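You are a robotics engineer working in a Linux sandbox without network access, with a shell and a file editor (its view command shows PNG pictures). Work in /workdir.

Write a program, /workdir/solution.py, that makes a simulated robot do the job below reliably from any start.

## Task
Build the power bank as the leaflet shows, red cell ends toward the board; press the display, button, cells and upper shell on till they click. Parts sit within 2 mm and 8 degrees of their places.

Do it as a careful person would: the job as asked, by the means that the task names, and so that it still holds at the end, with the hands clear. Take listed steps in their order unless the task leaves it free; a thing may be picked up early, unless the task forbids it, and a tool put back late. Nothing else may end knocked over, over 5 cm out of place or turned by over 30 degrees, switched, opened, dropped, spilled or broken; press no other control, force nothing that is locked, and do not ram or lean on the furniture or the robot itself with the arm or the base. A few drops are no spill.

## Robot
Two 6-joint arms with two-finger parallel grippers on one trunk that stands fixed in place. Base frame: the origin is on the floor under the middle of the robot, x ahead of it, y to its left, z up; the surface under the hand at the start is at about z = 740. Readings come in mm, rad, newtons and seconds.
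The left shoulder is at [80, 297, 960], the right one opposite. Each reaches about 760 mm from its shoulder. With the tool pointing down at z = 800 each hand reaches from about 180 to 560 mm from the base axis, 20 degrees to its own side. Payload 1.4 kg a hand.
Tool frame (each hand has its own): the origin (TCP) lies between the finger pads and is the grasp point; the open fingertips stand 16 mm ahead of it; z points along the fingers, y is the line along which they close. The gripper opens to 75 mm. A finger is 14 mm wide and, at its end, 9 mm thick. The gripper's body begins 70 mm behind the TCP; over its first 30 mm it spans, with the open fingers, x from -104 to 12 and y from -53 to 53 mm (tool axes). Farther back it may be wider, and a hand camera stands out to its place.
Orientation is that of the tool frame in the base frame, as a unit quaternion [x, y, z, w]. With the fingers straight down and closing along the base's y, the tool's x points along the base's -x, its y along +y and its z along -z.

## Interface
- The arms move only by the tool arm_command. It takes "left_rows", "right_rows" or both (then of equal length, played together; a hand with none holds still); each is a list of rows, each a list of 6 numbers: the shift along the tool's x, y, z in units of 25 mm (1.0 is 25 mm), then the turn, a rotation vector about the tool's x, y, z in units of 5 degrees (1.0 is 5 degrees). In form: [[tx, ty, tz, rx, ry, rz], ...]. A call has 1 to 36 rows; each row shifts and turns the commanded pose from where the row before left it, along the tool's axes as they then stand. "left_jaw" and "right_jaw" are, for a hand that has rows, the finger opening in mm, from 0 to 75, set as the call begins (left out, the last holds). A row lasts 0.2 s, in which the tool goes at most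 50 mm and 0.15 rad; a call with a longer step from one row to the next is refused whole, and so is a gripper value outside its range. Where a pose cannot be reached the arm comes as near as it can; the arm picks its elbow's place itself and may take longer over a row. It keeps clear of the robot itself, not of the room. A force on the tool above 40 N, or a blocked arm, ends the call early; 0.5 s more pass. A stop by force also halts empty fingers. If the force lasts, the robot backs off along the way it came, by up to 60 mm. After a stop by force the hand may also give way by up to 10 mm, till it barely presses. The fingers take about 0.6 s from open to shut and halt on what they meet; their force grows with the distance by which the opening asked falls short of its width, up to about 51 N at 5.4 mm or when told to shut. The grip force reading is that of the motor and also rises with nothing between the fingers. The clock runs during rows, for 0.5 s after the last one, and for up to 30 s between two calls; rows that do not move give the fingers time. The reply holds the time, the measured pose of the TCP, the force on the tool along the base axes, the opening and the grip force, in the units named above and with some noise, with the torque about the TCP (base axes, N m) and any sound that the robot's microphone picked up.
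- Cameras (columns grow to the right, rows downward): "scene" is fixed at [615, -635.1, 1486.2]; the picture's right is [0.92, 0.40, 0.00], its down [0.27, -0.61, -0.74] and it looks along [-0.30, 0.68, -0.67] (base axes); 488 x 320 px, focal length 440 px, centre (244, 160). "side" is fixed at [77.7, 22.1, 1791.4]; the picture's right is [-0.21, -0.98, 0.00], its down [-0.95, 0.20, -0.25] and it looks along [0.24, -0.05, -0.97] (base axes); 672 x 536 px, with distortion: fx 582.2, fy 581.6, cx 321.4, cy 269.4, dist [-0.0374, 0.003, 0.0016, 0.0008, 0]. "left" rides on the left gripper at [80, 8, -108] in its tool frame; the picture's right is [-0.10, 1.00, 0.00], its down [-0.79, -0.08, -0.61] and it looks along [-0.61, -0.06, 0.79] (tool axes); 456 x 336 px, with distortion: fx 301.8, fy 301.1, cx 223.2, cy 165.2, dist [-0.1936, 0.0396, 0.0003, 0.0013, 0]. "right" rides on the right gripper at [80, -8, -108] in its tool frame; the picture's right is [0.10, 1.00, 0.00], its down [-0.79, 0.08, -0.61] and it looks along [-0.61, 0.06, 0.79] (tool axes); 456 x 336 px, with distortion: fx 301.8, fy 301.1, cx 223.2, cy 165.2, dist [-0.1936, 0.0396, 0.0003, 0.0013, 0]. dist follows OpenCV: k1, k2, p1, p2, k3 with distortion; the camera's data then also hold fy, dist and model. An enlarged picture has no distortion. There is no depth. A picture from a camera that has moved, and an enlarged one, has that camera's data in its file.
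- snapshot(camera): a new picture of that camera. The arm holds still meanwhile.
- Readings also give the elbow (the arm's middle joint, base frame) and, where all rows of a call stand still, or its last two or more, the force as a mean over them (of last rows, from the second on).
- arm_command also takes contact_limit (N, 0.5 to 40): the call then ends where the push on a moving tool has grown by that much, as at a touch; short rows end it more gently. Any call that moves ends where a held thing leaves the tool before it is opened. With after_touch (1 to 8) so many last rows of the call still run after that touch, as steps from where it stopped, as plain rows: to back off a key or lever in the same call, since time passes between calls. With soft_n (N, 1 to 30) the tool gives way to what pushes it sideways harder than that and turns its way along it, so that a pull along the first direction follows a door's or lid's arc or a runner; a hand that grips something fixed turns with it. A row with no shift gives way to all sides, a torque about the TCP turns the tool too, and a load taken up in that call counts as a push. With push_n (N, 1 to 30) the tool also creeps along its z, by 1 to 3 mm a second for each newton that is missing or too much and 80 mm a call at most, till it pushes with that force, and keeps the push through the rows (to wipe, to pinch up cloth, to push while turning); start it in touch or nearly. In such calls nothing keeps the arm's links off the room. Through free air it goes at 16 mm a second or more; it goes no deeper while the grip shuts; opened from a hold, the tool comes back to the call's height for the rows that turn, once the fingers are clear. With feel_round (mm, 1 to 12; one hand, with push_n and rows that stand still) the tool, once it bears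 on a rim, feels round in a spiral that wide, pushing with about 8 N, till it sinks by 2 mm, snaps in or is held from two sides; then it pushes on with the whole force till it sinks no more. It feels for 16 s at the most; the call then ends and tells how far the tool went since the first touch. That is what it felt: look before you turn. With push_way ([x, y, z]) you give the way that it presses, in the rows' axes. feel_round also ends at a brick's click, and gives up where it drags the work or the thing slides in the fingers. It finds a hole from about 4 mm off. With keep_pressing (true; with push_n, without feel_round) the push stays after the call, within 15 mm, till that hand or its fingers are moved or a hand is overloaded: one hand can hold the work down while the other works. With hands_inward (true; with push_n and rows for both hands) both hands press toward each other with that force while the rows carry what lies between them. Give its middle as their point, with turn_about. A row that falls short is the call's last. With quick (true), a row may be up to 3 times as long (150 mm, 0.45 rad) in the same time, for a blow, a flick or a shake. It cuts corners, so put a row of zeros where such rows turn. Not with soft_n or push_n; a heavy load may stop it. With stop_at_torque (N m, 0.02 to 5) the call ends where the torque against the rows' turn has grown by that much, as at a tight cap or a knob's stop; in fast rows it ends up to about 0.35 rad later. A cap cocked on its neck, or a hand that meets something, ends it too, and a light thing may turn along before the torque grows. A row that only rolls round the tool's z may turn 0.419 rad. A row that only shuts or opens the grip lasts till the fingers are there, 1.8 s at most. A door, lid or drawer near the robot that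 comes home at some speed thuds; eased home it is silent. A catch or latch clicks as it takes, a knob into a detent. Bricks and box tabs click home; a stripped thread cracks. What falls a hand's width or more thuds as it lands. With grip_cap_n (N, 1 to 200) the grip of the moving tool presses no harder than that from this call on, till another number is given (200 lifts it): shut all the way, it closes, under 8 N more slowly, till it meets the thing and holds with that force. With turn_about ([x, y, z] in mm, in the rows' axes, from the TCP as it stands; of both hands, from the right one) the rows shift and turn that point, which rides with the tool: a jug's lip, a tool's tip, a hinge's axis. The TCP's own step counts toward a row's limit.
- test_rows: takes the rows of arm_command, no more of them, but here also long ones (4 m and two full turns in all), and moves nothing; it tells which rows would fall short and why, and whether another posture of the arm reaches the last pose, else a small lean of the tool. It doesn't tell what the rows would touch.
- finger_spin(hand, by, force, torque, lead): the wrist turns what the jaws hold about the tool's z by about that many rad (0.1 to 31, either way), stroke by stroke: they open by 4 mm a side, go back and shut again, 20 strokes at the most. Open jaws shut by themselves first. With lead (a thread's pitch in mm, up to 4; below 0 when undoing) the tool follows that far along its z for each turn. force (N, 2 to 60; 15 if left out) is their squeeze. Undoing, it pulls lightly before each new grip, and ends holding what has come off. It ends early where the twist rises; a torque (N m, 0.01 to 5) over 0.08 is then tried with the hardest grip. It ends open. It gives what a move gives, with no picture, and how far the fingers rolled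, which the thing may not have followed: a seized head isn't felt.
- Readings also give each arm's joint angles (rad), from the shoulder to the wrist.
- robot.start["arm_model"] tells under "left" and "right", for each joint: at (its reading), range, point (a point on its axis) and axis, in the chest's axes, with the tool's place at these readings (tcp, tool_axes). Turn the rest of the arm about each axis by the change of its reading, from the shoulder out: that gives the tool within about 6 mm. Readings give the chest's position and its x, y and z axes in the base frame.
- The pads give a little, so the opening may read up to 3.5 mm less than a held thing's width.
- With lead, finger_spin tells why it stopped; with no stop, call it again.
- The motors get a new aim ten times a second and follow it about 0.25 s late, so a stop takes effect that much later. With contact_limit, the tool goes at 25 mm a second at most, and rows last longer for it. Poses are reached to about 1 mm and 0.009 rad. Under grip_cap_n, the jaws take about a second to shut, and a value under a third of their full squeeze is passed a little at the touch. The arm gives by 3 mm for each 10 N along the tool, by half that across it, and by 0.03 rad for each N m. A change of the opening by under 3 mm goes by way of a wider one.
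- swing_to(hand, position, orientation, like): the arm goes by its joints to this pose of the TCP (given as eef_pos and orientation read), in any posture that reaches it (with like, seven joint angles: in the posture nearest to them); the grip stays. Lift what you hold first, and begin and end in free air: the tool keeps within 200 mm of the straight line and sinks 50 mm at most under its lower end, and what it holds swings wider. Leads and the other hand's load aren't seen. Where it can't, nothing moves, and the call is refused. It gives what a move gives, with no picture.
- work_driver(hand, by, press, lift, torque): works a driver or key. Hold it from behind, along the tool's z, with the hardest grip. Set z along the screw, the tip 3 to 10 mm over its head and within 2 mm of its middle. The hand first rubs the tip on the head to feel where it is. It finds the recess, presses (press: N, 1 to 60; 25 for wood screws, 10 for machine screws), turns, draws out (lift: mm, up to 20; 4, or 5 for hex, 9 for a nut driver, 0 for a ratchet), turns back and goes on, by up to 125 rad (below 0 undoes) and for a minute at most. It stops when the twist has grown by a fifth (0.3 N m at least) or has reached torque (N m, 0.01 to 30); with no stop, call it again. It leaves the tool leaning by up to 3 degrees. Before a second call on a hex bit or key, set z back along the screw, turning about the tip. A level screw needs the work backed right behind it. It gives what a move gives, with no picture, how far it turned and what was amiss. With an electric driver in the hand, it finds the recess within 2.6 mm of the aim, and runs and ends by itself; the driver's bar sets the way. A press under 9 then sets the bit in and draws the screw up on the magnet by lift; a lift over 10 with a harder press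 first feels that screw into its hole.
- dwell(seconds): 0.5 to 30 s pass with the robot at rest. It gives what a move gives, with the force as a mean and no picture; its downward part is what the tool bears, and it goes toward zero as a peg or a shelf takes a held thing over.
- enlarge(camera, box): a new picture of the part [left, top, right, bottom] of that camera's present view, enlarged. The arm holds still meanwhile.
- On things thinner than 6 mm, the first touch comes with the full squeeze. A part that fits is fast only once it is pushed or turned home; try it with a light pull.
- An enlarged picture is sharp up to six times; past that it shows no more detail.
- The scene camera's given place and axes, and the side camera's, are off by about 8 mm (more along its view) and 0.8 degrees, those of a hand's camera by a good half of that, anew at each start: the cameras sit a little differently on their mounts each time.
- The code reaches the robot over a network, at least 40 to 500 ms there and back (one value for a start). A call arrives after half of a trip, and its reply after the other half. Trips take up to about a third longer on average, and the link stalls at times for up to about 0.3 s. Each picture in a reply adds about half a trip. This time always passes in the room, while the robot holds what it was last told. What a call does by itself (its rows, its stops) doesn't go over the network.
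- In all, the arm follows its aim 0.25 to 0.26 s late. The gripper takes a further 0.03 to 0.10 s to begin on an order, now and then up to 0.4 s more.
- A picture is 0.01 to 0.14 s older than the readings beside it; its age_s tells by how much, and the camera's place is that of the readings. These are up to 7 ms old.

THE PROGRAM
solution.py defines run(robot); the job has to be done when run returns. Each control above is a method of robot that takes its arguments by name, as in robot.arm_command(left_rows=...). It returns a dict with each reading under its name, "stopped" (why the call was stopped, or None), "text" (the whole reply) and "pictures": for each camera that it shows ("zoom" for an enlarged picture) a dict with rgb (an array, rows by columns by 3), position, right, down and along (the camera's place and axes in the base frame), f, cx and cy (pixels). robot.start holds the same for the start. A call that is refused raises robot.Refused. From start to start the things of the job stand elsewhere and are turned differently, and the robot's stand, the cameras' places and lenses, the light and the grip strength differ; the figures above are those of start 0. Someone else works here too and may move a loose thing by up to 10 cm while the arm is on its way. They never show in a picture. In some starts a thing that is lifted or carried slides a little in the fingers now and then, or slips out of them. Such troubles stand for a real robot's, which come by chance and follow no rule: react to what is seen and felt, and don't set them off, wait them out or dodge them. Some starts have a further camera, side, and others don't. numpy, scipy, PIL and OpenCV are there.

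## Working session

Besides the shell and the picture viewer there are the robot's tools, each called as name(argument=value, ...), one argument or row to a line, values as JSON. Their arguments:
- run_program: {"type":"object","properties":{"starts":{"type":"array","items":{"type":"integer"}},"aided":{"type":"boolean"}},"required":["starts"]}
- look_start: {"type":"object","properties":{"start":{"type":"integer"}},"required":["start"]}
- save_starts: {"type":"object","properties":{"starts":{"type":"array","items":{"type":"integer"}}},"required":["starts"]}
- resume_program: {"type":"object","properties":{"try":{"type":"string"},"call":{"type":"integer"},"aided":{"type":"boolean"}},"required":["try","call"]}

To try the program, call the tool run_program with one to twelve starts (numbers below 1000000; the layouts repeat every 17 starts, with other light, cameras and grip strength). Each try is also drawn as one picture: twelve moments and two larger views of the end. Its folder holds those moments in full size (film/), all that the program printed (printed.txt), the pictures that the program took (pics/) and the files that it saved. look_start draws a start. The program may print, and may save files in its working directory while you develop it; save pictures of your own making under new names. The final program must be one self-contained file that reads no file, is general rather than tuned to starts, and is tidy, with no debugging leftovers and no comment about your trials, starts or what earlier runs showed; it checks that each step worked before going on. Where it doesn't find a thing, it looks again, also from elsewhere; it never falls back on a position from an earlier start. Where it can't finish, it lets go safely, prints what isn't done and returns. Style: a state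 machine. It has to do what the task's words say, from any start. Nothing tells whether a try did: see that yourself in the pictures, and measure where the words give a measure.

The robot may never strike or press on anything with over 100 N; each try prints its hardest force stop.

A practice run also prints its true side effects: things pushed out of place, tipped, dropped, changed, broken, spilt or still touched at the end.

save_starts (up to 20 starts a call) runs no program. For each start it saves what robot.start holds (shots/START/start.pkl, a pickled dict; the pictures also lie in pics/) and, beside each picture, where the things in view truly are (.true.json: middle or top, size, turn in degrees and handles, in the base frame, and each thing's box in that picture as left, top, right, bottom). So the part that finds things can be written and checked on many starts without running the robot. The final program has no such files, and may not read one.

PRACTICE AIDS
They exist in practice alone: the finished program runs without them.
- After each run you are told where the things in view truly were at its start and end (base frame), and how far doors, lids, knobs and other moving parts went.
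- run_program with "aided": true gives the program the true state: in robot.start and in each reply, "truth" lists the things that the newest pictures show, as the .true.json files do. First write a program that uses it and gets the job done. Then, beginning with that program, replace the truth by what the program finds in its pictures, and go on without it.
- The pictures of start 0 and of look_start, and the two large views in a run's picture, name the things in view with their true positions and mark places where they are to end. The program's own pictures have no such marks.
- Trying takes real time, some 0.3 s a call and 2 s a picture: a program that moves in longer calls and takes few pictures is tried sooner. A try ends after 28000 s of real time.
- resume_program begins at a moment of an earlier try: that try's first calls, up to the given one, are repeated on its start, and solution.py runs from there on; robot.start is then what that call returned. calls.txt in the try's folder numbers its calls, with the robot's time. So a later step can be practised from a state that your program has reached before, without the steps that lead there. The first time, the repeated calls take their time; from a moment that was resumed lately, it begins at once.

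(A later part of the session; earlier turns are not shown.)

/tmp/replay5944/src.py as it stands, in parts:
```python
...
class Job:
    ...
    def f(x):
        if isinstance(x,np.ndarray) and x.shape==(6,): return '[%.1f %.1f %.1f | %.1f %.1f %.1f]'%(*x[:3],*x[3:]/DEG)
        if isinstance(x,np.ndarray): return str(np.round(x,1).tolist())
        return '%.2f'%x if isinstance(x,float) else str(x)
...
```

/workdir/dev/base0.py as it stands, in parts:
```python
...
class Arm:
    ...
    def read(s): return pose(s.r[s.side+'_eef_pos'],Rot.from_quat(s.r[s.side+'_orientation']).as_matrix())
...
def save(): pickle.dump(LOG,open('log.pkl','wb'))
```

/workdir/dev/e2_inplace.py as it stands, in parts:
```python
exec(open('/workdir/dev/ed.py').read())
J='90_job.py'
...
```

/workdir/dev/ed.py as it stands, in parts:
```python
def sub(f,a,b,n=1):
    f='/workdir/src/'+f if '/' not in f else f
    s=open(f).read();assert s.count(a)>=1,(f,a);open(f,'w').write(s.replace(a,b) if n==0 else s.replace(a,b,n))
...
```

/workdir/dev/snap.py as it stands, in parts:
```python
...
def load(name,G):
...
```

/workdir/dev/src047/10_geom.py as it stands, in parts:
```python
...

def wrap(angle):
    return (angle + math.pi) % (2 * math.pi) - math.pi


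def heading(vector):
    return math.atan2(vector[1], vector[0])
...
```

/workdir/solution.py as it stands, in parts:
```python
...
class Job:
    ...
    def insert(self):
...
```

```bash
cd /workdir && python3 - <<'E'
exec(open('dev/ed.py').read())
sub('src/10_geom.py','''def wrap(angle):
    return (angle + math.pi) % (2 * math.pi) - math.pi


''','')
s=open('src/10_geom.py').read()
s='''"""Builds the power bank.

The parts are found in the hand cameras' pictures and measured by fitting their shapes to the edges there. One Kalman
filter joins these measures with the arms' readings, and so learns the arms' faults too. A state machine (Job) takes
the parts in the leaflet's order, seats each one, and makes sure of it by its click or by a look before it goes on.
"""

'''+s
open('src/10_geom.py','w').write(s)
E
cat dev/ed.py; python3 dev/build.py && python3 -c "import solution" && head -12 solution.py && grep -c wrap solution.py; cp solution.py dev/final_a.py
```

```text
def sub(f,a,b,n=1):
    f='/workdir/src/'+f if '/' not in f else f
    s=open(f).read();assert s.count(a)>=1,(f,a);open(f,'w').write(s.replace(a,b) if n==0 else s.replace(a,b,n))
def cut(f,a,b,new):
    """replaces from the start of a up to the start of b"""
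    f='/workdir/src/'+f if '/' not in f else f
    s=open(f).read();i=s.index(a);j=s.index(b,i+1) if b else len(s);open(f,'w').write(s[:i]+new+s[j:])
"""Builds the power bank.

The parts are found in the hand cameras' pictures and measured by fitting their shapes to the edges there. One Kalman
filter joins these measures with the arms' readings, and so learns the arms' faults too. A state machine (Job) takes
the parts in the leaflet's order, seats each one, and makes sure of it by its click or by a look before it goes on.
"""

import contextlib
import itertools
import math
from collections import Counter
from dataclasses import dataclass, replace
0
```

run_program(
  starts=[400,401,402,403,404,405,406,407,408,409,410,411],
)

```text
start 400: the program ran to its end; ended at 1897 s after 816 calls; force stops 0; side effects: none; picture: runs/048_start400/film.png
truly, at the start (base frame, mm): white lower shell middle [300.0, 45.0, 747.0], turned 121.0 degrees; black contact bar middle [502.0, -288.0, 748.0], turned -160.0 degrees; yellow torch module middle [498.0, 103.0, 751.0], turned -92.0 degrees; green charger board middle [446.0, -47.0, 747.0], turned -14.0 degrees; blue charge display middle [511.0, 207.0, 750.0], turned -73.0 degrees; red button cap middle [424.0, -312.0, 748.0], turned -39.0 degrees; purple cell middle [449.0, -118.0, 752.0], turned 21.0 degrees; purple cell middle [483.0, 49.0, 752.0], turned 68.0 degrees; purple cell middle [239.0, 251.0, 749.0], turned -140.0 degrees; purple cell middle [473.0, 144.0, 752.0], turned 32.0 degrees; grey upper shell middle [337.0, 312.0, 748.0], turned -89.0 degrees; red test lead middle [320.0, -410.0, 743.0]; red banana plug middle [429.0, -378.0, 745.0], turned -90.0 degrees; red banana plug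 middle [429.0, -442.0, 745.0], turned -90.0 degrees; black banana plug middle [430.0, -508.0, 745.0], turned -90.0 degrees
truly, at the end (base frame, mm): white lower shell middle [340.0, 74.0, 747.0], turned 105.0 degrees; black contact bar middle [343.0, 65.0, 750.0], turned -75.0 degrees; yellow torch module middle [362.0, -8.0, 751.0], turned 105.0 degrees; green charger board middle [322.0, 147.0, 749.0], turned 105.0 degrees; blue charge display middle [330.0, 142.0, 754.0], turned -75.0 degrees; red button cap middle [311.0, 137.0, 757.0], turned 60.0 degrees; purple cell middle [363.0, 33.0, 752.0], turned 105.0 degrees; purple cell middle [344.0, 102.0, 752.0], turned 105.0 degrees; purple cell middle [323.0, 97.0, 752.0], turned 105.0 degrees; purple cell middle [341.0, 27.0, 752.0], turned 105.0 degrees; grey upper shell middle [340.0, 74.0, 755.0], turned 105.0 degrees; red test lead middle [320.0, -410.0, 743.0]; red banana plug middle [429.0, -378.0, 745.0], turned -90.0 degrees
The power bank is built.

start 401: the program ran to its end; ended at 1157 s after 585 calls; force stops 0; side effects: none; picture: runs/048_start401/film.png
truly, at the start (base frame, mm): white lower shell middle [339.0, -6.0, 747.0], turned -1.0 degrees; black contact bar middle [548.0, 92.0, 751.0], turned -178.0 degrees; yellow torch module middle [405.0, 158.0, 748.0], turned -10.0 degrees; green charger board middle [322.0, 67.0, 744.0], turned 76.0 degrees; blue charge display middle [349.0, -78.0, 747.0], turned -58.0 degrees; red button cap middle [513.0, 39.0, 751.0], turned -163.0 degrees; purple cell middle [290.0, 291.0, 749.0], turned -73.0 degrees; purple cell middle [463.0, 313.0, 749.0], turned -28.0 degrees; purple cell middle [333.0, 171.0,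 749.0], turned -75.0 degrees; purple cell middle [447.0, -182.0, 752.0], turned -6.0 degrees; grey upper shell middle [353.0, 340.0, 748.0], turned 88.0 degrees; red test lead middle [370.0, -410.0, 743.0]; red banana plug middle [479.0, -378.0, 745.0], turned -90.0 degrees; red banana plug middle [479.0, -442.0, 745.0], turned -90.0 degrees
truly, at the end (base frame, mm): white lower shell middle [339.0, -20.0, 747.0], turned 0.0 degrees; black contact bar middle [329.0, -21.0, 750.0], turned 0.0 degrees; yellow torch module middle [253.0, -20.0, 751.0], turned 0.0 degrees; green charger board middle [415.0, -21.0, 749.0], turned 0.0 degrees; blue charge display middle [408.0, -28.0, 754.0], turned 0.0 degrees; red button cap middle [408.0, -8.0, 757.0], turned -108.0 degrees; purple cell middle [365.0, -9.0, 752.0], turned 0.0 degrees; purple cell middle [293.0, -9.0, 752.0], turned 0.0 degrees; purple cell middle [293.0, -31.0, 752.0], turned 0.0 degrees; purple cell middle [365.0, -31.0, 752.0], turned 0.0 degrees; grey upper shell middle [339.0, -20.0, 755.0], turned 0.0 degrees; red test lead middle [370.0, -410.0, 743.0]
Interrupted: the left arm was stopped: stopped in row 11 (left hand): the held thing left the tool; the commanded pose is now the measured one
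The power bank is built.

start 402: the program ran to its end; ended at 1625 s after 845 calls; force stops 0; side effects: none; picture: runs/048_start402/film.png
truly, at the start (base frame, mm): white lower shell middle [434.0, 11.0, 747.0], turned -134.0 degrees; black contact bar middle [678.0, -113.0, 748.0], turned -10.0 degrees; yellow torch module middle [323.0, -88.0, 748.0], turned 55.0 degrees; green charger board middle [553.0, -222.0, 746.0], turned 104.0 degrees; blue charge display middle [478.0, -77.0, 750.0], turned -40.0 degrees; red button cap middle [598.0, -81.0, 751.0], turned 119.0 degrees; purple cell middle [615.0, -146.0, 752.0], turned -145.0 degrees; purple cell middle [385.0, -291.0, 752.0], turned -174.0 degrees; purple cell middle [556.0, 125.0, 749.0], turned -134.0 degrees; purple cell middle [465.0, -207.0, 752.0], turned 53.0 degrees; grey upper shell middle [508.0, 187.0, 748.0], turned -133.0 degrees; red banana plug middle [213.0, -394.0, 745.0], turned -135.0 degrees; red banana plug middle [168.0, -440.0, 745.0], turned -135.0 degrees; red test lead middle [113.0, -340.0, 743.0]; wiring chart middle [292.0, -802.0, 873.0], turned -135.0 degrees
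truly, at the end (base frame, mm): white lower shell middle [428.0, 15.0, 747.0], turned -134.0 degrees; black contact bar middle [435.0, 22.0, 750.0], turned -133.0 degrees; yellow torch module middle [487.0, 77.0, 751.0], turned -134.0 degrees; green charger board middle [375.0, -40.0, 749.0], turned -133.0 degrees; blue charge display middle [375.0, -30.0, 754.0], turned -133.0 degrees; red button cap middle [390.0, -44.0, 757.0], turned 74.0 degrees; purple cell middle [401.0, 4.0, 752.0], turned -134.0 degrees; purple cell middle [451.0, 56.0, 752.0], turned -134.0 degrees; purple cell middle [417.0, -11.0, 752.0], turned -134.0 degrees; purple cell middle [467.0, 40.0, 752.0], turned -134.0 degrees; grey upper shell middle [428.0, 15.0, 755.0], turned -134.0 degrees; red banana plug middle [213.0, -394.0, 745.0], turned -135.0 degrees
Interrupted: the left arm was stopped: stopped in row 10 (left hand): the held thing left the tool; the commanded pose is now the measured one
Interrupted: the left arm was stopped: stopped in row 11 (left hand): the held thing left the tool; the commanded pose is now the measured one
Interrupted: the left arm was stopped: stopped in row 9 (left hand): the held thing left the tool; the commanded pose is now the measured one
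The power bank is built.

start 403: the program ran to its end; ended at 1508 s after 772 calls; force stops 0; side effects: none; picture: runs/048_start403/film.png
truly, at the start (base frame, mm): white lower shell middle [295.0, -72.0, 747.0], turned -94.0 degrees; black contact bar middle [446.0, 87.0, 748.0], turned 125.0 degrees; yellow torch module middle [493.0, 111.0, 748.0], turned 20.0 degrees; green charger board middle [317.0, -237.0, 744.0], turned -103.0 degrees; blue charge display middle [394.0, -321.0, 747.0], turned -167.0 degrees; red button cap middle [593.0, 26.0, 751.0], turned 90.0 degrees; purple cell middle [499.0, -112.0, 752.0], turned 122.0 degrees; purple cell middle [600.0, -72.0, 752.0], turned -11.0 degrees; purple cell middle [492.0, 211.0, 749.0], turned 13.0 degrees; purple cell middle [565.0, -147.0, 749.0], turned 49.0 degrees; grey upper shell middle [614.0, 190.0, 748.0], turned -143.0 degrees; red banana plug middle [168.0, -369.0, 745.0], turned -135.0 degrees; red banana plug middle [213.0, -324.0, 745.0], turned -135.0 degrees; wiring chart middle [292.0, -731.0, 873.0], turned -135.0 degrees; red test lead middle [113.0, -269.0, 743.0]
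truly, at the end (base frame, mm): white lower shell middle [296.0, -73.0, 747.0], turned -94.0 degrees; black contact bar middle [298.0, -64.0, 750.0], turned 86.0 degrees; yellow torch module middle [303.0, 12.0, 751.0], turned -94.0 degrees; green charger board middle [290.0, -149.0, 749.0], turned -94.0 degrees; blue charge display middle [284.0, -141.0, 754.0], turned 86.0 degrees; red button cap middle [304.0, -142.0, 757.0], turned 36.0 degrees; purple cell middle [311.0, -29.0, 752.0], turned -94.0 degrees; purple cell middle [284.0, -99.0, 752.0], turned -94.0 degrees; purple cell middle [289.0, -27.0, 752.0], turned -94.0 degrees; purple cell middle [306.0, -101.0, 752.0], turned -94.0 degrees; grey upper shell middle [296.0, -73.0, 755.0], turned -94.0 degrees; red banana plug middle [213.0, -324.0, 745.0], turned -135.0 degrees; red banana plug middle [168.0, -369.0, 745.0], turned -135.0 degrees
The power bank is built.

start 404: the program ran to its end; ended at 1324 s after 698 calls; force stops 0; side effects: none; picture: runs/048_start404/film.png
truly, at the start (base frame, mm): white lower shell middle [328.0, -134.0, 747.0], turned -136.0 degrees; black contact bar middle [263.0, -94.0, 748.0], turned 160.0 degrees; yellow torch module middle [478.0, -199.0, 751.0], turned 49.0 degrees; green charger board middle [225.0, -345.0, 744.0], turned -104.0 degrees; blue charge display middle [450.0, -160.0, 750.0], turned -73.0 degrees; red button cap middle [589.0, -104.0, 751.0], turned 24.0 degrees; purple cell middle [508.0, -27.0, 751.0], turned 172.0 degrees; purple cell middle [202.0, -213.0, 749.0], turned -127.0 degrees; purple cell middle [383.0, 34.0, 749.0], turned 139.0 degrees; purple cell middle [288.0, -220.0, 749.0], turned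 44.0 degrees; grey upper shell middle [581.0, 121.0, 748.0], turned 14.0 degrees; leaflet middle [593.0, -398.0, 873.0], turned -150.0 degrees; red banana plug middle [142.0, -465.0, 745.0], turned -135.0 degrees; red test lead middle [42.0, -410.0, 743.0]
truly, at the end (base frame, mm): white lower shell middle [327.0, -147.0, 747.0], turned -133.0 degrees; black contact bar middle [333.0, -140.0, 750.0], turned 48.0 degrees; yellow torch module middle [385.0, -84.0, 751.0], turned -133.0 degrees; green charger board middle [275.0, -202.0, 749.0], turned -133.0 degrees; blue charge display middle [275.0, -192.0, 754.0], turned -133.0 degrees; red button cap middle [290.0, -206.0, 757.0], turned 154.0 degrees; purple cell middle [366.0, -121.0, 752.0], turned -133.0 degrees; purple cell middle [317.0, -174.0, 752.0], turned -133.0 degrees; purple cell middle [350.0, -106.0, 752.0], turned -133.0 degrees; purple cell middle [301.0, -159.0, 752.0], turned -133.0 degrees; grey upper shell middle [327.0, -147.0, 755.0], turned -133.0 degrees
Interrupted: the right arm was stopped: stopped in row 11 (right hand): the held thing left the tool; the commanded pose is now the measured one
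The power bank is built.

start 405: the program ran to its end; ended at 1189 s after 556 calls; force stops 0; side effects: none; picture: runs/048_start405/film.png
truly, at the start (base frame, mm): white lower shell middle [277.0, 0.0, 747.0], turned -75.0 degrees; black contact bar middle [464.0, -266.0, 748.0], turned 173.0 degrees; yellow torch module middle [327.0, -134.0, 748.0], turned -68.0 degrees; green charger board middle [457.0, -31.0, 747.0], turned -139.0 degrees; blue charge display middle [324.0, -251.0, 747.0], turned 149.0 degrees; red button cap middle [470.0, 275.0, 748.0], turned -52.0 degrees; purple cell middle [511.0, 177.0, 752.0], turned 91.0 degrees; purple cell middle [462.0, -115.0, 752.0], turned 168.0 degrees; purple cell middle [535.0, 235.0, 752.0], turned -2.0 degrees; purple cell middle [414.0, 327.0, 749.0], turned 106.0 degrees; grey upper shell middle [306.0, 238.0, 748.0], turned 67.0 degrees; red banana plug middle [429.0, -378.0, 745.0], turned -90.0 degrees; red test lead middle [320.0, -410.0, 743.0]; leaflet middle [691.0, 32.0, 873.0], turned -90.0 degrees; red banana plug middle [429.0, -442.0, 745.0], turned -90.0 degrees
truly, at the end (base frame, mm): white lower shell middle [274.0, -1.0, 747.0], turned -75.0 degrees; black contact bar middle [272.0, 8.0, 750.0], turned -75.0 degrees; yellow torch module middle [252.0, 82.0, 751.0], turned -75.0 degrees; green charger board middle [293.0, -74.0, 749.0], turned -75.0 degrees; blue charge display middle [285.0, -69.0, 754.0], turned -75.0 degrees; red button cap middle [304.0, -64.0, 757.0], turned -131.0 degrees; purple cell middle [252.0, 40.0, 752.0], turned -75.0 degrees; purple cell middle [274.0, 46.0, 752.0], turned -75.0 degrees; purple cell middle [292.0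, -24.0, 752.0], turned -76.0 degrees; purple cell middle [270.0, -29.0, 752.0], turned -76.0 degrees; grey upper shell middle [274.0, -1.0, 755.0], turned -75.0 degrees; red test lead middle [320.0, -410.0, 743.0]; red banana plug middle [429.0, -378.0, 745.0], turned -90.0 degrees
The power bank is built.

start 406: the program ran to its end; ended at 1690 s after 727 calls; force stops 0; side effects: none; picture: runs/048_start406/film.png
truly, at the start (base frame, mm): white lower shell middle [491.0, 150.0, 747.0], turned 85.0 degrees; black contact bar middle [704.0, -41.0, 750.0], turned -45.0 degrees; yellow torch module middle [489.0, 2.0, 748.0], turned -134.0 degrees; green charger board middle [606.0, 48.0, 747.0], turned -80.0 degrees; blue charge display middle [595.0, 143.0, 750.0], turned 130.0 degrees; red button cap middle [639.0, 111.0, 751.0], turned -109.0 degrees; purple cell middle [547.0, 432.0, 749.0], turned -97.0 degrees; purple cell middle [503.0, -78.0, 749.0], turned -13.0 degrees; purple cell middle [393.0, 276.0, 749.0], turned 41.0 degrees; purple cell middle [409.0, 191.0, 749.0], turned 74.0 degrees; grey upper shell middle [412.0, 425.0, 748.0], turned 118.0 degrees; red test lead middle [470.0, -310.0, 743.0]; red banana plug middle [580.0, -342.0, 745.0], turned -90.0 degrees; black banana plug middle [580.0, -408.0, 745.0], turned -90.0 degrees; red banana plug middle [580.0, -278.0, 745.0], turned -90.0 degrees
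truly, at the end (base frame, mm): white lower shell middle [492.0, 147.0, 747.0], turned 84.0 degrees; black contact bar middle [492.0, 137.0, 750.0], turned -96.0 degrees; yellow torch module middle [484.0, 62.0, 751.0], turned 84.0 degrees; green charger board middle [501.0, 223.0, 749.0], turned 84.0 degrees; blue charge display middle [507.0, 215.0, 754.0], turned 84.0 degrees; red button cap middle [487.0, 217.0, 757.0], turned -170.0 degrees; purple cell middle [506.0, 172.0, 752.0], turned 84.0 degrees; purple cell middle [484.0, 174.0, 752.0], turned 84.0 degrees; purple cell middle [499.0, 101.0, 752.0], turned 85.0 degrees; purple cell middle [477.0, 103.0, 752.0], turned 84.0 degrees; grey upper shell middle [492.0, 147.0, 755.0], turned 84.0 degrees
The power bank is built.

start 407: the program ran to its end; ended at 1541 s after 758 calls; force stops 0; side effects: none; picture: runs/048_start407/film.png
truly, at the start (base frame, mm): white lower shell middle [275.0, -23.0, 747.0], turned -101.0 degrees; black contact bar middle [421.0, -160.0, 742.0], turned 79.0 degrees; yellow torch module middle [203.0, 141.0, 748.0], turned 102.0 degrees; green charger board middle [533.0, 82.0, 744.0], turned -164.0 degrees; blue charge display middle [494.0, 185.0, 749.0], turned -108.0 degrees; red button cap middle [249.0, 158.0, 748.0], turned -49.0 degrees; purple cell middle [462.0, 87.0, 752.0], turned 79.0 degrees; purple cell middle [305.0, -156.0, 749.0], turned -165.0 degrees; purple cell middle [273.0, 145.0, 749.0], turned 107.0 degrees; purple cell middle [484.0, -199.0, 749.0], turned 2.0 degrees; grey upper shell middle [300.0, 327.0, 748.0], turned 44.0 degrees; red banana plug middle [380.0, -328.0, 745.0], turned -90.0 degrees; red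 test lead middle [270.0, -360.0, 743.0]; leaflet middle [682.0, 43.0, 873.0], turned -91.0 degrees
truly, at the end (base frame, mm): white lower shell middle [270.0, -24.0, 747.0], turned -102.0 degrees; black contact bar middle [272.0, -15.0, 750.0], turned 78.0 degrees; yellow torch module middle [288.0, 59.0, 751.0], turned -102.0 degrees; green charger board middle [253.0, -99.0, 749.0], turned -102.0 degrees; blue charge display middle [248.0, -90.0, 754.0], turned -102.0 degrees; red button cap middle [268.0, -95.0, 757.0], turned 33.0 degrees; purple cell middle [254.0, -48.0, 752.0], turned -102.0 degrees; purple cell middle [269.0, 22.0, 752.0], turned -102.0 degrees; purple cell middle [291.0, 18.0, 752.0], turned -102.0 degrees; purple cell middle [275.0, -53.0, 752.0], turned -102.0 degrees; grey upper shell middle [270.0, -24.0, 755.0], turned -102.0 degrees
Interrupted: the left arm was stopped: stopped in row 13 (left hand): the held thing left the tool; the commanded pose is now the measured one
The power bank is built.

start 408: the program ran to its end; ended at 1633 s after 758 calls; force stops 0; side effects: none; picture: runs/048_start408/film.png
truly, at the start (base frame, mm): white lower shell middle [291.0, -83.0, 747.0], turned -114.0 degrees; black contact bar middle [553.0, 36.0, 744.0], turned 0.0 degrees; yellow torch module middle [435.0, 43.0, 751.0], turned 63.0 degrees; green charger board middle [380.0, 233.0, 746.0], turned -154.0 degrees; blue charge display middle [491.0, -74.0, 750.0], turned 47.0 degrees; red button cap middle [223.0, 167.0, 748.0], turned -58.0 degrees; purple cell middle [290.0, 221.0, 749.0], turned 165.0 degrees; purple cell middle [381.0, 158.0, 751.0], turned -175.0 degrees; purple cell middle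 [511.0, 203.0, 752.0], turned -150.0 degrees; purple cell middle [272.0, 325.0, 749.0], turned -97.0 degrees; grey upper shell middle [329.0, 409.0, 748.0], turned -6.0 degrees; red test lead middle [320.0, -360.0, 743.0]; red banana plug middle [429.0, -392.0, 745.0], turned -90.0 degrees; black banana plug middle [430.0, -458.0, 745.0], turned -90.0 degrees; red banana plug middle [429.0, -328.0, 745.0], turned -90.0 degrees
truly, at the end (base frame, mm): white lower shell middle [286.0, -77.0, 747.0], turned -112.0 degrees; black contact bar middle [289.0, -68.0, 750.0], turned -111.0 degrees; yellow torch module middle [317.0, 2.0, 751.0], turned -112.0 degrees; green charger board middle [258.0, -147.0, 749.0], turned -112.0 degrees; blue charge display middle [254.0, -138.0, 754.0], turned -112.0 degrees; red button cap middle [272.0, -146.0, 757.0], turned -98.0 degrees; purple cell middle [286.0, -106.0, 752.0], turned -111.0 degrees; purple cell middle [313.0, -39.0, 752.0], turned -112.0 degrees; purple cell middle [266.0, -98.0, 752.0], turned -112.0 degrees; purple cell middle [292.0, -31.0, 752.0], turned -112.0 degrees; grey upper shell middle [286.0, -77.0, 755.0], turned -112.0 degrees; red test lead middle [320.0, -360.0, 743.0]; red banana plug middle [429.0, -328.0, 745.0], turned -90.0 degrees; red banana plug middle [429.0, -392.0, 745.0], turned -90.0 degrees
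The power bank is built.

start 409: the program ran to its end; ended at 1842 s after 809 calls; force stops 0; side effects: none; picture: runs/048_start409/film.png
truly, at the start (base frame, mm): white lower shell middle [349.0, -147.0, 747.0], turned -82.0 degrees; black contact bar middle [502.0, 121.0, 751.0], turned -130.0 degrees; yellow torch module middle [544.0, 15.0, 751.0], turned -92.0 degrees; green charger board middle [604.0, -37.0, 746.0], turned -24.0 degrees; blue charge display middle [598.0, 15.0, 749.0], turned 51.0 degrees; red button cap middle [548.0, 122.0, 751.0], turned -168.0 degrees; purple cell middle [369.0, 188.0, 749.0], turned -71.0 degrees; purple cell middle [382.0, 56.0, 749.0], turned -103.0 degrees; purple cell middle [422.0, 193.0, 749.0], turned -91.0 degrees; purple cell middle [313.0, 126.0, 749.0], turned -104.0 degrees; grey upper shell middle [417.0, 357.0, 748.0], turned 21.0 degrees; red test lead middle [370.0, -410.0, 743.0]; red banana plug middle [480.0, -378.0, 745.0], turned -90.0 degrees; leaflet middle [748.0, 58.0, 873.0], turned -90.0 degrees; red banana plug middle [480.0, -442.0, 745.0], turned -90.0 degrees
truly, at the end (base frame, mm): white lower shell middle [348.0, -149.0, 747.0], turned -82.0 degrees; black contact bar middle [347.0, -139.0, 750.0], turned -82.0 degrees; yellow torch module middle [335.0, -64.0, 751.0], turned -82.0 degrees; green charger board middle [359.0, -224.0, 749.0], turned -82.0 degrees; blue charge display middle [351.0, -217.0, 754.0], turned -82.0 degrees; red button cap middle [370.0, -215.0, 757.0], turned -160.0 degrees; purple cell middle [362.0, -173.0, 752.0], turned -81.0 degrees; purple cell middle [352.0, -102.0, 752.0], turned -82.0 degrees; purple cell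 middle [340.0, -177.0, 752.0], turned -82.0 degrees; purple cell middle [330.0, -106.0, 752.0], turned -82.0 degrees; grey upper shell middle [348.0, -149.0, 755.0], turned -82.0 degrees; red test lead middle [370.0, -410.0, 743.0]
The power bank is built.

start 410: the program ran to its end; ended at 1262 s after 653 calls; force stops 0; side effects: none; picture: runs/048_start410/film.png
truly, at the start (base frame, mm): white lower shell middle [315.0, 25.0, 747.0], turned -90.0 degrees; black contact bar middle [371.0, -212.0, 748.0], turned -145.0 degrees; yellow torch module middle [345.0, -143.0, 748.0], turned 169.0 degrees; green charger board middle [487.0, -149.0, 747.0], turned 101.0 degrees; blue charge display middle [509.0, 67.0, 750.0], turned -28.0 degrees; red button cap middle [574.0, -143.0, 748.0], turned 50.0 degrees; purple cell middle [388.0, 109.0, 752.0], turned 2.0 degrees; purple cell middle [486.0, -68.0, 752.0], turned -109.0 degrees; purple cell middle [361.0, -18.0, 749.0], turned -110.0 degrees; purple cell middle [264.0, -138.0, 749.0], turned -56.0 degrees; grey upper shell middle [284.0, 285.0, 748.0], turned -68.0 degrees; black banana plug middle [430.0, -508.0, 745.0], turned -90.0 degrees; red banana plug middle [429.0, -442.0, 745.0], turned -90.0 degrees; red test lead middle [320.0, -410.0, 743.0]; red banana plug middle [429.0, -378.0, 745.0], turned -90.0 degrees; wiring chart middle [774.0, -610.0, 873.0], turned -90.0 degrees
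truly, at the end (base frame, mm): white lower shell middle [312.0, 30.0, 747.0], turned -88.0 degrees; black contact bar middle [311.0, 40.0, 750.0], turned -87.0 degrees; yellow torch module middle [308.0, 116.0, 751.0], turned -88.0 degrees; green charger board middle [315.0, -45.0, 749.0], turned -88.0 degrees; blue charge display middle [308.0, -38.0, 754.0], turned 92.0 degrees; red button cap middle [328.0, -37.0, 757.0], turned 137.0 degrees; purple cell middle [299.0, 75.0, 752.0], turned -88.0 degrees; purple cell middle [321.0, 76.0, 752.0], turned -88.0 degrees; purple cell middle [324.0, 4.0, 752.0], turned -88.0 degrees; purple cell middle [302.0, 3.0, 752.0], turned -88.0 degrees; grey upper shell middle [312.0, 30.0, 755.0], turned -88.0 degrees; red test lead middle [320.0, -410.0, 743.0]; red banana plug middle [429.0, -378.0, 745.0], turned -90.0 degrees
Interrupted: the right arm was stopped: stopped in row 9 (right hand): the held thing left the tool; the commanded pose is now the measured one
Interrupted: the right arm was stopped: stopped in row 6 (right hand): the held thing left the tool; the commanded pose is now the measured one
The power bank is built.

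start 411: the program ran to its end; ended at 1615 s after 659 calls; force stops 0; side effects: none; picture: runs/048_start411/film.png
truly, at the start (base frame, mm): white lower shell middle [306.0, 31.0, 747.0], turned 90.0 degrees; black contact bar middle [277.0, -243.0, 748.0], turned -81.0 degrees; yellow torch module middle [456.0, -238.0, 748.0], turned -101.0 degrees; green charger board middle [243.0, 76.0, 744.0], turned -87.0 degrees; blue charge display middle [273.0, -109.0, 747.0], turned -74.0 degrees; red button cap middle [391.0, -38.0, 751.0], turned -22.0 degrees; purple cell middle [247.0, 182.0, 749.0], turned 37.0 degrees; purple cell middle [447.0, 66.0, 752.0], turned -70.0 degrees; purple cell middle [465.0, -42.0, 752.0], turned 19.0 degrees; purple cell middle [536.0, 234.0, 752.0], turned 93.0 degrees; grey upper shell middle [331.0, 304.0, 748.0], turned 93.0 degrees; red banana plug middle [429.0, -378.0, 745.0], turned -90.0 degrees; red test lead middle [320.0, -410.0, 743.0]; leaflet middle [706.0, 80.0, 873.0], turned -86.0 degrees; red banana plug middle [429.0, -442.0, 745.0], turned -90.0 degrees
truly, at the end (base frame, mm): white lower shell middle [311.0, 30.0, 747.0], turned 89.0 degrees; black contact bar middle [311.0, 21.0, 750.0], turned 90.0 degrees; yellow torch module middle [310.0, -55.0, 751.0], turned 89.0 degrees; green charger board middle [313.0, 107.0, 749.0], turned 89.0 degrees; blue charge display middle [320.0, 100.0, 754.0], turned -90.0 degrees; red button cap middle [300.0, 100.0, 757.0], turned 132.0 degrees; purple cell middle [300.0, 57.0, 752.0], turned 90.0 degrees; purple cell middle [322.0, 57.0, 752.0], turned 89.0 degrees; purple cell middle [299.0, -15.0, 752.0], turned 89.0 degrees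; purple cell middle [322.0, -15.0, 752.0], turned 89.0 degrees; grey upper shell middle [311.0, 30.0, 755.0], turned 89.0 degrees; red test lead middle [320.0, -410.0, 743.0]; red banana plug middle [429.0, -378.0, 745.0], turned -90.0 degrees
Interrupted: the left arm was stopped: stopped in row 10 (left hand): the held thing left the tool; the commanded pose is now the measured one
The power bank is built.
```

```bash
cd /workdir; ls runs/048_start400 runs/048_start400/film; ls runs/048_start400/pics | wc -l; grep -n "STEPS" -A6 src/23_kinds.py | cut -c1-200; for s in $(seq 400 411); do echo -n "$s: "; grep -c snap runs/048_start$s/calls.txt; done; head -5 runs/048_start400/calls.txt | cut -c1-200
```

```text
runs/048_start400:
calls.txt
film
film.png
pics
printed.txt
solution.py

runs/048_start400/film:
00_0s.png
01_51s.png
02_95s.png
03_162s.png
04_265s.png
05_426s.png
06_661s.png
07_823s.png
08_1018s.png
09_1261s.png
10_1562s.png
11_1897s.png
474
110:STEPS = ((TORCH, shift(-85.5, 0, 2.4)), (BAR, shift(-9.4, 0, 2.3)), (BOARD, shift(76.5, 0, 5)),
111-         (DISPLAY, shift(69.3, -7.1, 7)), (BUTTON, shift(69.3, 13, 9.5)),
112-         *((CELL, shift(x, y, 11.7)) for x in (-45.1, 26.5) for y in (-11.1, 11.1)),
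113-         (UPPER, shift(0, 0, 7.3)))
114-
115-
400: 0
401: 0
402: 0
403: 0
404: 0
405: 0
406: 0
407: 0
408: 0
409: 0
410: 0
411: 0
1 1.3 s swing_to
2 2.8 s swing_to
3 3.2 s test_rows
4 7.5 s arm_command
5 8.6 s swing_to
```

```bash
cd /workdir && cat > tmp/chk.py <<'E'
import numpy as np
# start: shell(x,y,yaw); bar, torch, board, display, button, 4 cells, upper (x,y,z,yaw)
D={400:[(340,74,747,105),(343,65,750,-75),(362,-8,751,105),(322,147,749,105),(330,142,754,-75),(311,137,757,60),(363,33,752,105),(344,102,752,105),(323,97,752,105),(341,27,752,105),(340,74,755,105)],
401:[(339,-20,747,0),(329,-21,750,0),(253,-20,751,0),(415,-21,749,0),(408,-28,754,0),(408,-8,757,0),(365,-9,752,0),(293,-9,752,0),(293,-31,752,0),(365,-31,752,0),(339,-20,755,0)],
402:[(428,15,747,-134),(435,22,750,-133),(487,77,751,-134),(375,-40,749,-133),(375,-30,754,-133),(390,-44,757,74),(401,4,752,-134),(451,56,752,-134),(417,-11,752,-134),(467,40,752,-134),(428,15,755,-134)],
403:[(296,-73,747,-94),(298,-64,750,86),(303,12,751,-94),(290,-149,749,-94),(284,-141,754,86),(304,-142,757,36),(311,-29,752,-94),(284,-99,752,-94),(289,-27,752,-94),(306,-101,752,-94),(296,-73,755,-94)],
404:[(327,-147,747,-133),(333,-140,750,48),(385,-84,751,-133),(275,-202,749,-133),(275,-192,754,-133),(290,-206,757,154),(366,-121,752,-133),(317,-174,752,-133),(350,-106,752,-133),(301,-159,752,-133),(327,-147,755,-133)],
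405:[(274,-1,747,-75),(272,8,750,-75),(252,82,751,-75),(293,-74,749,-75),(285,-69,754,-75),(304,-64,757,0),(252,40,752,-75),(274,46,752,-75),(292,-24,752,-76),(270,-29,752,-76),(274,-1,755,-75)],
406:[(492,147,747,84),(492,137,750,-96),(484,62,751,84),(501,223,749,84),(507,215,754,84),(487,217,757,0),(506,172,752,84),(484,174,752,84),(499,101,752,85),(477,103,752,84),(492,147,755,84)],
407:[(270,-24,747,-102),(272,-15,750,78),(288,59,751,-102),(253,-99,749,-102),(248,-90,754,-102),(268,-95,757,33),(254,-48,752,-102),(269,22,752,-102),(291,18,752,-102),(275,-53,752,-102),(270,-24,755,-102)],
408:[(286,-77,747,-112),(289,-68,750,-111),(317,2,751,-112),(258,-147,749,-112),(254,-138,754,-112),(272,-146,757,-98),(286,-106,752,-111),(313,-39,752,-112),(266,-98,752,-112),(292,-31,752,-112),(286,-77,755,-112)],
409:[(348,-149,747,-82),(347,-139,750,-82),(335,-64,751,-82),(359,-224,749,-82),(351,-217,754,-82),(370,-215,757,0),(362,-173,752,-81),(352,-102,752,-82),(340,-177,752,-82),(330,-106,752,-82),(348,-149,755,-82)],
410:[(312,30,747,-88),(311,40,750,-87),(308,116,751,-88),(315,-45,749,-88),(308,-38,754,92),(328,-37,757,137),(299,75,752,-88),(321,76,752,-88),(324,4,752,-88),(302,3,752,-88),(312,30,755,-88)],
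411:[(311,30,747,89),(311,21,750,90),(310,-55,751,89),(313,107,749,89),(320,100,754,-90),(300,100,757,132),(300,57,752,90),(322,57,752,89),(299,-15,752,89),(322,-15,752,89),(311,30,755,89)]}
import sys;sys.path.insert(0,'/workdir')
import solution as S
for s,rows in D.items():
    x,y,z,a=rows[0];c,n=np.cos(np.radians(a)),np.sin(np.radians(a))
    out=[]
    for name,r in zip(['bar','torch','board','display','button']+['cell']*4+['upper'],rows[1:]):
        p=np.array([(r[0]-x)*c+(r[1]-y)*n,-(r[0]-x)*n+(r[1]-y)*c])
        e=min(np.linalg.norm(p-T[:2,3]) for k,T in S.STEPS if name in k.name)
        d=(r[3]-a+180)%360-180
        if name in('bar','display'): d=(d+90)%180-90
        if name=='button': d=0
        out.append((e,abs(d),r[2]))
    print(s,'worst mm %.1f'%max(o[0] for o in out),'worst deg',max(o[1] for o in out),[o[2] for o in out])
E
python3 tmp/chk.py; cp tmp/chk.py dev/chk.py
```

```text
400 worst mm 2.0 worst deg 0 [750, 751, 749, 754, 757, 752, 752, 752, 752, 755]
401 worst mm 1.2 worst deg 0 [750, 751, 749, 754, 757, 752, 752, 752, 752, 755]
402 worst mm 1.0 worst deg 1 [750, 751, 749, 754, 757, 752, 752, 752, 752, 755]
403 worst mm 1.4 worst deg 0 [750, 751, 749, 754, 757, 752, 752, 752, 752, 755]
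404 worst mm 1.0 worst deg 1 [750, 751, 749, 754, 757, 752, 752, 752, 752, 755]
405 worst mm 1.2 worst deg 1 [750, 751, 749, 754, 757, 752, 752, 752, 752, 755]
406 worst mm 1.2 worst deg 1 [750, 751, 749, 754, 757, 752, 752, 752, 752, 755]
407 worst mm 1.1 worst deg 0 [750, 751, 749, 754, 757, 752, 752, 752, 752, 755]
408 worst mm 1.1 worst deg 1 [750, 751, 749, 754, 757, 752, 752, 752, 752, 755]
409 worst mm 1.7 worst deg 1 [750, 751, 749, 754, 757, 752, 752, 752, 752, 755]
410 worst mm 1.9 worst deg 1 [750, 751, 749, 754, 757, 752, 752, 752, 752, 755]
411 worst mm 1.1 worst deg 1 [750, 751, 749, 754, 757, 752, 752, 752, 752, 755]
```

```bash
cd /workdir && ls shots | head -30; ls shots/1000 shots/1000/pics 2>/dev/null; f=$(ls shots/1000/pics/*scene*.true.json shots/1000/*scene*.true.json 2>/dev/null | head -1); python3 -c "
import json,sys
d=json.load(open('$f'))
print(json.dumps(d)[:2500])"; sed -n 1,76p src/22_models.py | cut -c1-170
```

```text
0
1
10
1000
1001
1002
1003
11
12
13
14
15
16
17
18
19
2
21
23
3
34
4
5
50000
50001
6
7
8
9
shots/1000:
pics
start.pkl

shots/1000/pics:
000_left.json
000_left.png
000_left.true.json
000_right.json
000_right.png
000_right.true.json
000_scene.json
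000_scene.png
000_scene.true.json
000_side.json
000_side.png
000_side.true.json
{"time_s": 0.0, "things": [{"name": "white lower shell", "centre": [277.0, 0.0, 747.0], "size": [188.0, 49.0, 15.0], "yaw": -75.0, "tilt": 0, "foot_top_z": [740.0, 755.0], "box": [157, 176, 210, 232]}, {"name": "black contact bar", "centre": [464.0, -266.0, 748.0], "size": [5.0, 41.0, 16.0], "yaw": 173.0, "tilt": 0, "foot_top_z": [740.0, 756.0], "box": [297, 257, 307, 279]}, {"name": "yellow torch module", "centre": [327.0, -134.0, 748.0], "size": [9.0, 28.0, 17.0], "yaw": -68.0, "tilt": 0, "foot_top_z": [740.0, 757.0], "box": [211, 230, 224, 243]}, {"name": "green charger board", "centre": [457.0, -31.0, 747.0], "size": [27.0, 40.0, 8.0], "yaw": -139.0, "tilt": 0, "foot_top_z": [743.0, 751.0], "box": [248, 188, 267, 200]}, {"name": "blue charge display", "centre": [324.0, -251.0, 747.0], "size": [11.0, 22.0, 14.0], "yaw": 149.0, "tilt": 0, "foot_top_z": [740.0, 754.0], "box": [228, 275, 236, 290]}, {"name": "red button cap", "centre": [470.0, 275.0, 748.0], "size": [9.0, 9.0, 15.0], "yaw": -52.0, "tilt": 0, "foot_top_z": [740.0, 755.0]}, {"name": "purple cell", "centre": [511.0, 177.0, 752.0], "size": [65.0, 18.0, 18.0], "yaw": 91.0, "tilt": 0, "foot_top_z": [743.0, 761.0], "box": [243, 132, 257, 149]}, {"name": "purple cell", "centre": [462.0, -115.0, 752.0], "size": [65.0, 18.0, 18.0], "yaw": 168.0, "tilt": 0, "foot_top_z": [743.0, 761.0], "box": [258, 209, 287, 219]}, {"name": "purple cell", "centre": [535.0, 235.0, 752.0], "size": [65.0, 18.0, 18.0], "yaw": -2.0, "tilt": 0, "foot_top_z": [743.0, 761.0], "box": [240, 123, 262, 133]}, {"name": "purple cell", "centre": [414.0, 327.0, 749.0], "size": [65.0, 18.0, 18.0], "yaw": 106.0, "tilt": 0, "foot_top_z": [740.0, 758.0], "box": [197, 114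, 212, 128]}, {"name": "grey upper shell", "centre": [306.0, 238.0, 748.0], "size": [188.0, 49.0, 16.0], "yaw": 67.0, "tilt": 0, "foot_top_z": [740.0, 756.0], "box": [159, 124, 191, 166]}, {"name": "red test lead", "centre": [320.0, -410.0, 743.0], "corners": [[259.0, -387.0, 742.0], [257.0, -435.0, 742.0], [406.0, -442.0, 745.0], [406.0, -378.0, 745.0]], "top_z": 745.0}, {"name": "red banana plug", "centre": [429.0, -378.0, 745.0], "size": [10.0, 10.0, 51.0], "yaw": -90.0, "tilt": 90, "foot_top_z": [740.0, 750.0]}, {"name": "leaflet", "centre": [691.0, 32.0, 873.0], "size": [420.0, 193.0, 265.0], "yaw": -90.0, "tilt": 0, "foot_top_z": [740.0, 1005.0], "box": [269, 36, 427, 223]}]}
# ---------------------------------------------------------------------------
# The shapes of the parts and the fingers. A part's origin is the middle of its foot; a cell's is its centre.
# ---------------------------------------------------------------------------

def wall(solid, axis, sign, inner):
    """What is left of a solid on one side of an axis, from `inner` outward."""
    colour, points = solid
    points = points[points[:, axis] * sign > 0]
    points[:, axis] = sign * np.maximum(points[:, axis] * sign, inner)
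    return colour, points


def lower_solids():
    """An open tray with a lip, ribs, pins and polarity signs. Its outer skin may show in any colour."""
    floor, inside = 2.54, 20.48
    rim = rounded(WHITE, both(94), both(24.35), (floor - 0.5, 7.27), 3.72, top=0.3)
    skin = rounded(UNKNOWN, both(94.05), both(24.4), (floor - 0.5, 6.27), 3.72)
    solids = [rounded(WHITE, both(94), both(24.35), (0, floor), 3.72, bottom=0.8)]
    for s in (-1, 1):
        solids += [wall(rim, 1, s, inside), wall(rim, 0, s, 90.4),
                   roofed(WHITE, both(91.91), (s * inside, s * 22.37), (floor, 11.54), both(91.91), (s * 21.2, s * 22.02), 1.5)]
        solids += [roofed(WHITE, (s * 90.4, s * 91.91), y, (floor, 11.54), (s * 90.99, s * 91.56), y, 1.5)
                   for y in ((-7.8, -22.37), (7.8, 22.37))]
    solids.append(rounded(UNKNOWN, both(94.05), both(24.4), (-0.05, floor - 0.1), 3.72, bottom=0.8))
    for s in (-1, 1):
        solids += [wall(skin, 1, s, inside + 1), wall(skin, 0, s, 91.4)]
    solids += [roofed(WHITE, both(1.2, x), both(inside), (floor, 15.08), both(0.2, x), both(inside), 2) for x in (-79.4, 61)]
    solids += [roofed(WHITE, x, both(1), (floor, 12), x, both(0.15), 1.5) for x in ((-79.4, -12.4), (-6.4, 61))]
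    solids.append(box(WHITE, (61, 90.4), both(inside), (floor, 5)))
    for s in (-1, 1):
        solids += [box(WHITE, (-90.4, -79.4), (s * 14.6, s * inside), (floor, 10)),
                   lathe(WHITE, [(5, 1.8), (8, 1.8), (10, 0.5)], (84.5, s * 15), sides=8)]
    for y in both(11.08):
        ink = (floor, floor + 0.05)
        solids += [box(BLACK, both(1.45, x), both(5.46, y), ink) for x in (-69.12, 2.66)]
        solids += [box(RED, both(a, x), both(b, y), ink) for x in (-23.13, 48.66) for a, b in ((1.65, 5.94), (5.94, 1.65))]
    return solids


def finger_solids(width):
    """Each finger as its pad, its tip and its root."""
    def section(sign, z, inner, outer, bevel=0.0, margin=0.0):
        front, back = 6.5 + 0.013 * (16 - z) + margin, -4.46 - 0.907 * (16 - z) - margin
        return [(x, sign * (width / 2 + y), z) for x, y in ((front, inner), (front - bevel, outer), (back, inner), (back + 2, outer))]

    pad = (15.81, 0, 0.92), (2.26, 0, 1.92), (-11.57, 0.83, 2.92)
    tip = (16, 1.64, 2.62, 0.3), (15.15, 0.82, 3.19, 0.6), (-11.57, 1.92, 7.74, 0.6)
    root = (-10.07, 0, 8.24, 0, 0.5), (-66, 0, 31, 0, 2)
    return [(colour, np.vstack([section(sign, *cut) for cut in cuts]))
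            for sign in (-1, 1) for colour, cuts in ((FINGER, pad), (FINGER, tip), (UNKNOWN, root))]


LOWER_SOLIDS = lower_solids()
TORCH_SOLIDS = [rounded(YELLOW, both(4.48), both(13.99), (0, 17.08), 0.76, top=0.46, bottom=0.46),
                box(WHITE, (-4.53, -0.53), both(7.07), (3.42, 17.13))]
BAR_SOLIDS = [rounded(BLACK, both(2.5), both(20.48), (0, 16.05), 0.3),
              *(box(METAL, both(2.53), (s * 5.17, s * 17.31), (2.92, 16.08)) for s in (-1, 1))]
BOARD_SOLIDS = [box(GREEN, both(13.57), both(19.94), (0, 1.38)),
                box(METAL, (0.08, 13.6), both(6.96), (1.38, 8.17)),
                roofed(BLACK, both(2.55, -7.22), both(8, -6.94), (1.38, 5.25), both(1.82, -7.22), both(7.28, -6.94), 1.06),
                box(METAL, both(3.47, -7.17), both(3.47, 13.02), (1.38, 3.99)),
                lathe(BLACK, [(3.99, 1.96), (6.57, 1.96), (8.16, 1.15)], (-7.17, 13.02), sides=10),
                box(UNKNOWN, (12.6, 13.65), both(6.46), (1.88, 7.67)),
                *(box(UNKNOWN, both(2.3, 8), both(2.3, y), (0.38, 1.43)) for y in both(15))]
DISPLAY_SOLIDS = [rounded(BLACK, both(5.49), both(10.94), (0, 14.11), 0.76),
                  box(BLUE, both(4.63), both(9.5), (13.11, 14.23))]
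BUTTON_SOLIDS = [lathe(RED, [(0, 4.44), (14.51, 4.44), (15.05, 3.9)])]
CELL_SOLIDS = [lathe(PURPLE, [(-32.5, 8.47), (-31.74, 9.23), (21.09, 9.23)], axis=0),
               lathe(RED, [(21.09, 9.23), (31.5, 9.23), (32.26, 8.47)], axis=0),
               lathe(METAL, [(-32.6, 6.16), (-31.5, 6.16)], axis=0, sides=16),
               lathe(METAL, [(31.26, 7.12), (32.36, 7.12)], axis=0, sides=16)]
UPPER_SOLIDS = [rounded(GREY, both(94), both(24.12), (0, 16.13), 3.62, bottom=0.24),
                lathe(HOLE, [(15.1, 5.8), (16.18, 5.8)], (69.3, 13), sides=20),
                box(HOLE, both(4.6, 69.3), both(10, -7.5), (15.1, 16.18))]
```

```bash
cd /workdir && rm -f tmp/*.png && python3 - <<'E'
from PIL import Image
im=Image.open('runs/048_start400/film.png');print(im.size)
E
```

```text
(1280, 1000)
```

View /workdir/runs/048_start400/film.png

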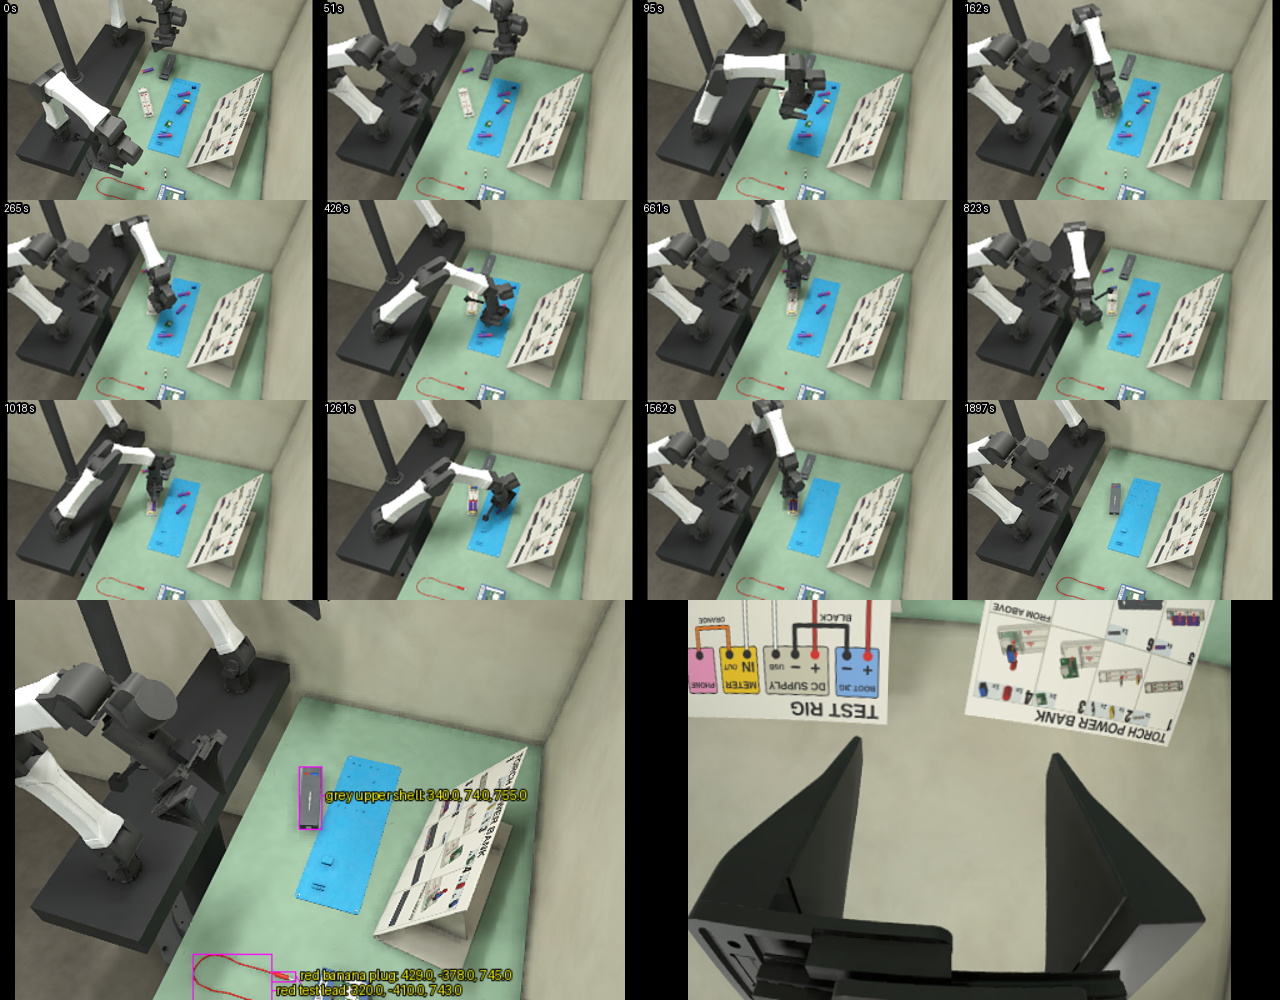

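```bash
cd /workdir && rm -f tmp/* && sed -i 's/out.append((e,abs(d),r\[2\]))/out.append((e,abs(d),r[2],name))/; s/,\[o\[2\] for o in out\])/,max(out)[3])/' dev/chk.py && python3 dev/chk.py && python3 - <<'E'
import glob
from PIL import Image,ImageDraw
W,H=304,224
sheet=Image.new('RGB',(W*4,H*3))
for i,s in enumerate(range(400,412)):
    fs=sorted(glob.glob(f'runs/048_start{s}/pics/*.png')+glob.glob(f'runs/048_start{s}/pics/*.jpg'),key=lambda f:int(f.split('/')[-1].split('_')[0]))
    im=Image.open(fs[-1]).convert('RGB').resize((W,H));ImageDraw.Draw(im).text((3,3),str(s)+' '+fs[-1].split('/')[-1],fill='yellow')
    sheet.paste(im,(i%4*W,i//4*H))
sheet.save('tmp/a.png')
E
```

```text
400 worst mm 2.0 worst deg 0 board
401 worst mm 1.2 worst deg 0 bar
402 worst mm 1.0 worst deg 1 cell
403 worst mm 1.4 worst deg 0 bar
404 worst mm 1.0 worst deg 1 board
405 worst mm 1.2 worst deg 1 board
406 worst mm 1.2 worst deg 1 bar
407 worst mm 1.1 worst deg 0 board
408 worst mm 1.1 worst deg 1 board
409 worst mm 1.7 worst deg 1 display
410 worst mm 1.9 worst deg 1 button
411 worst mm 1.1 worst deg 1 display
```

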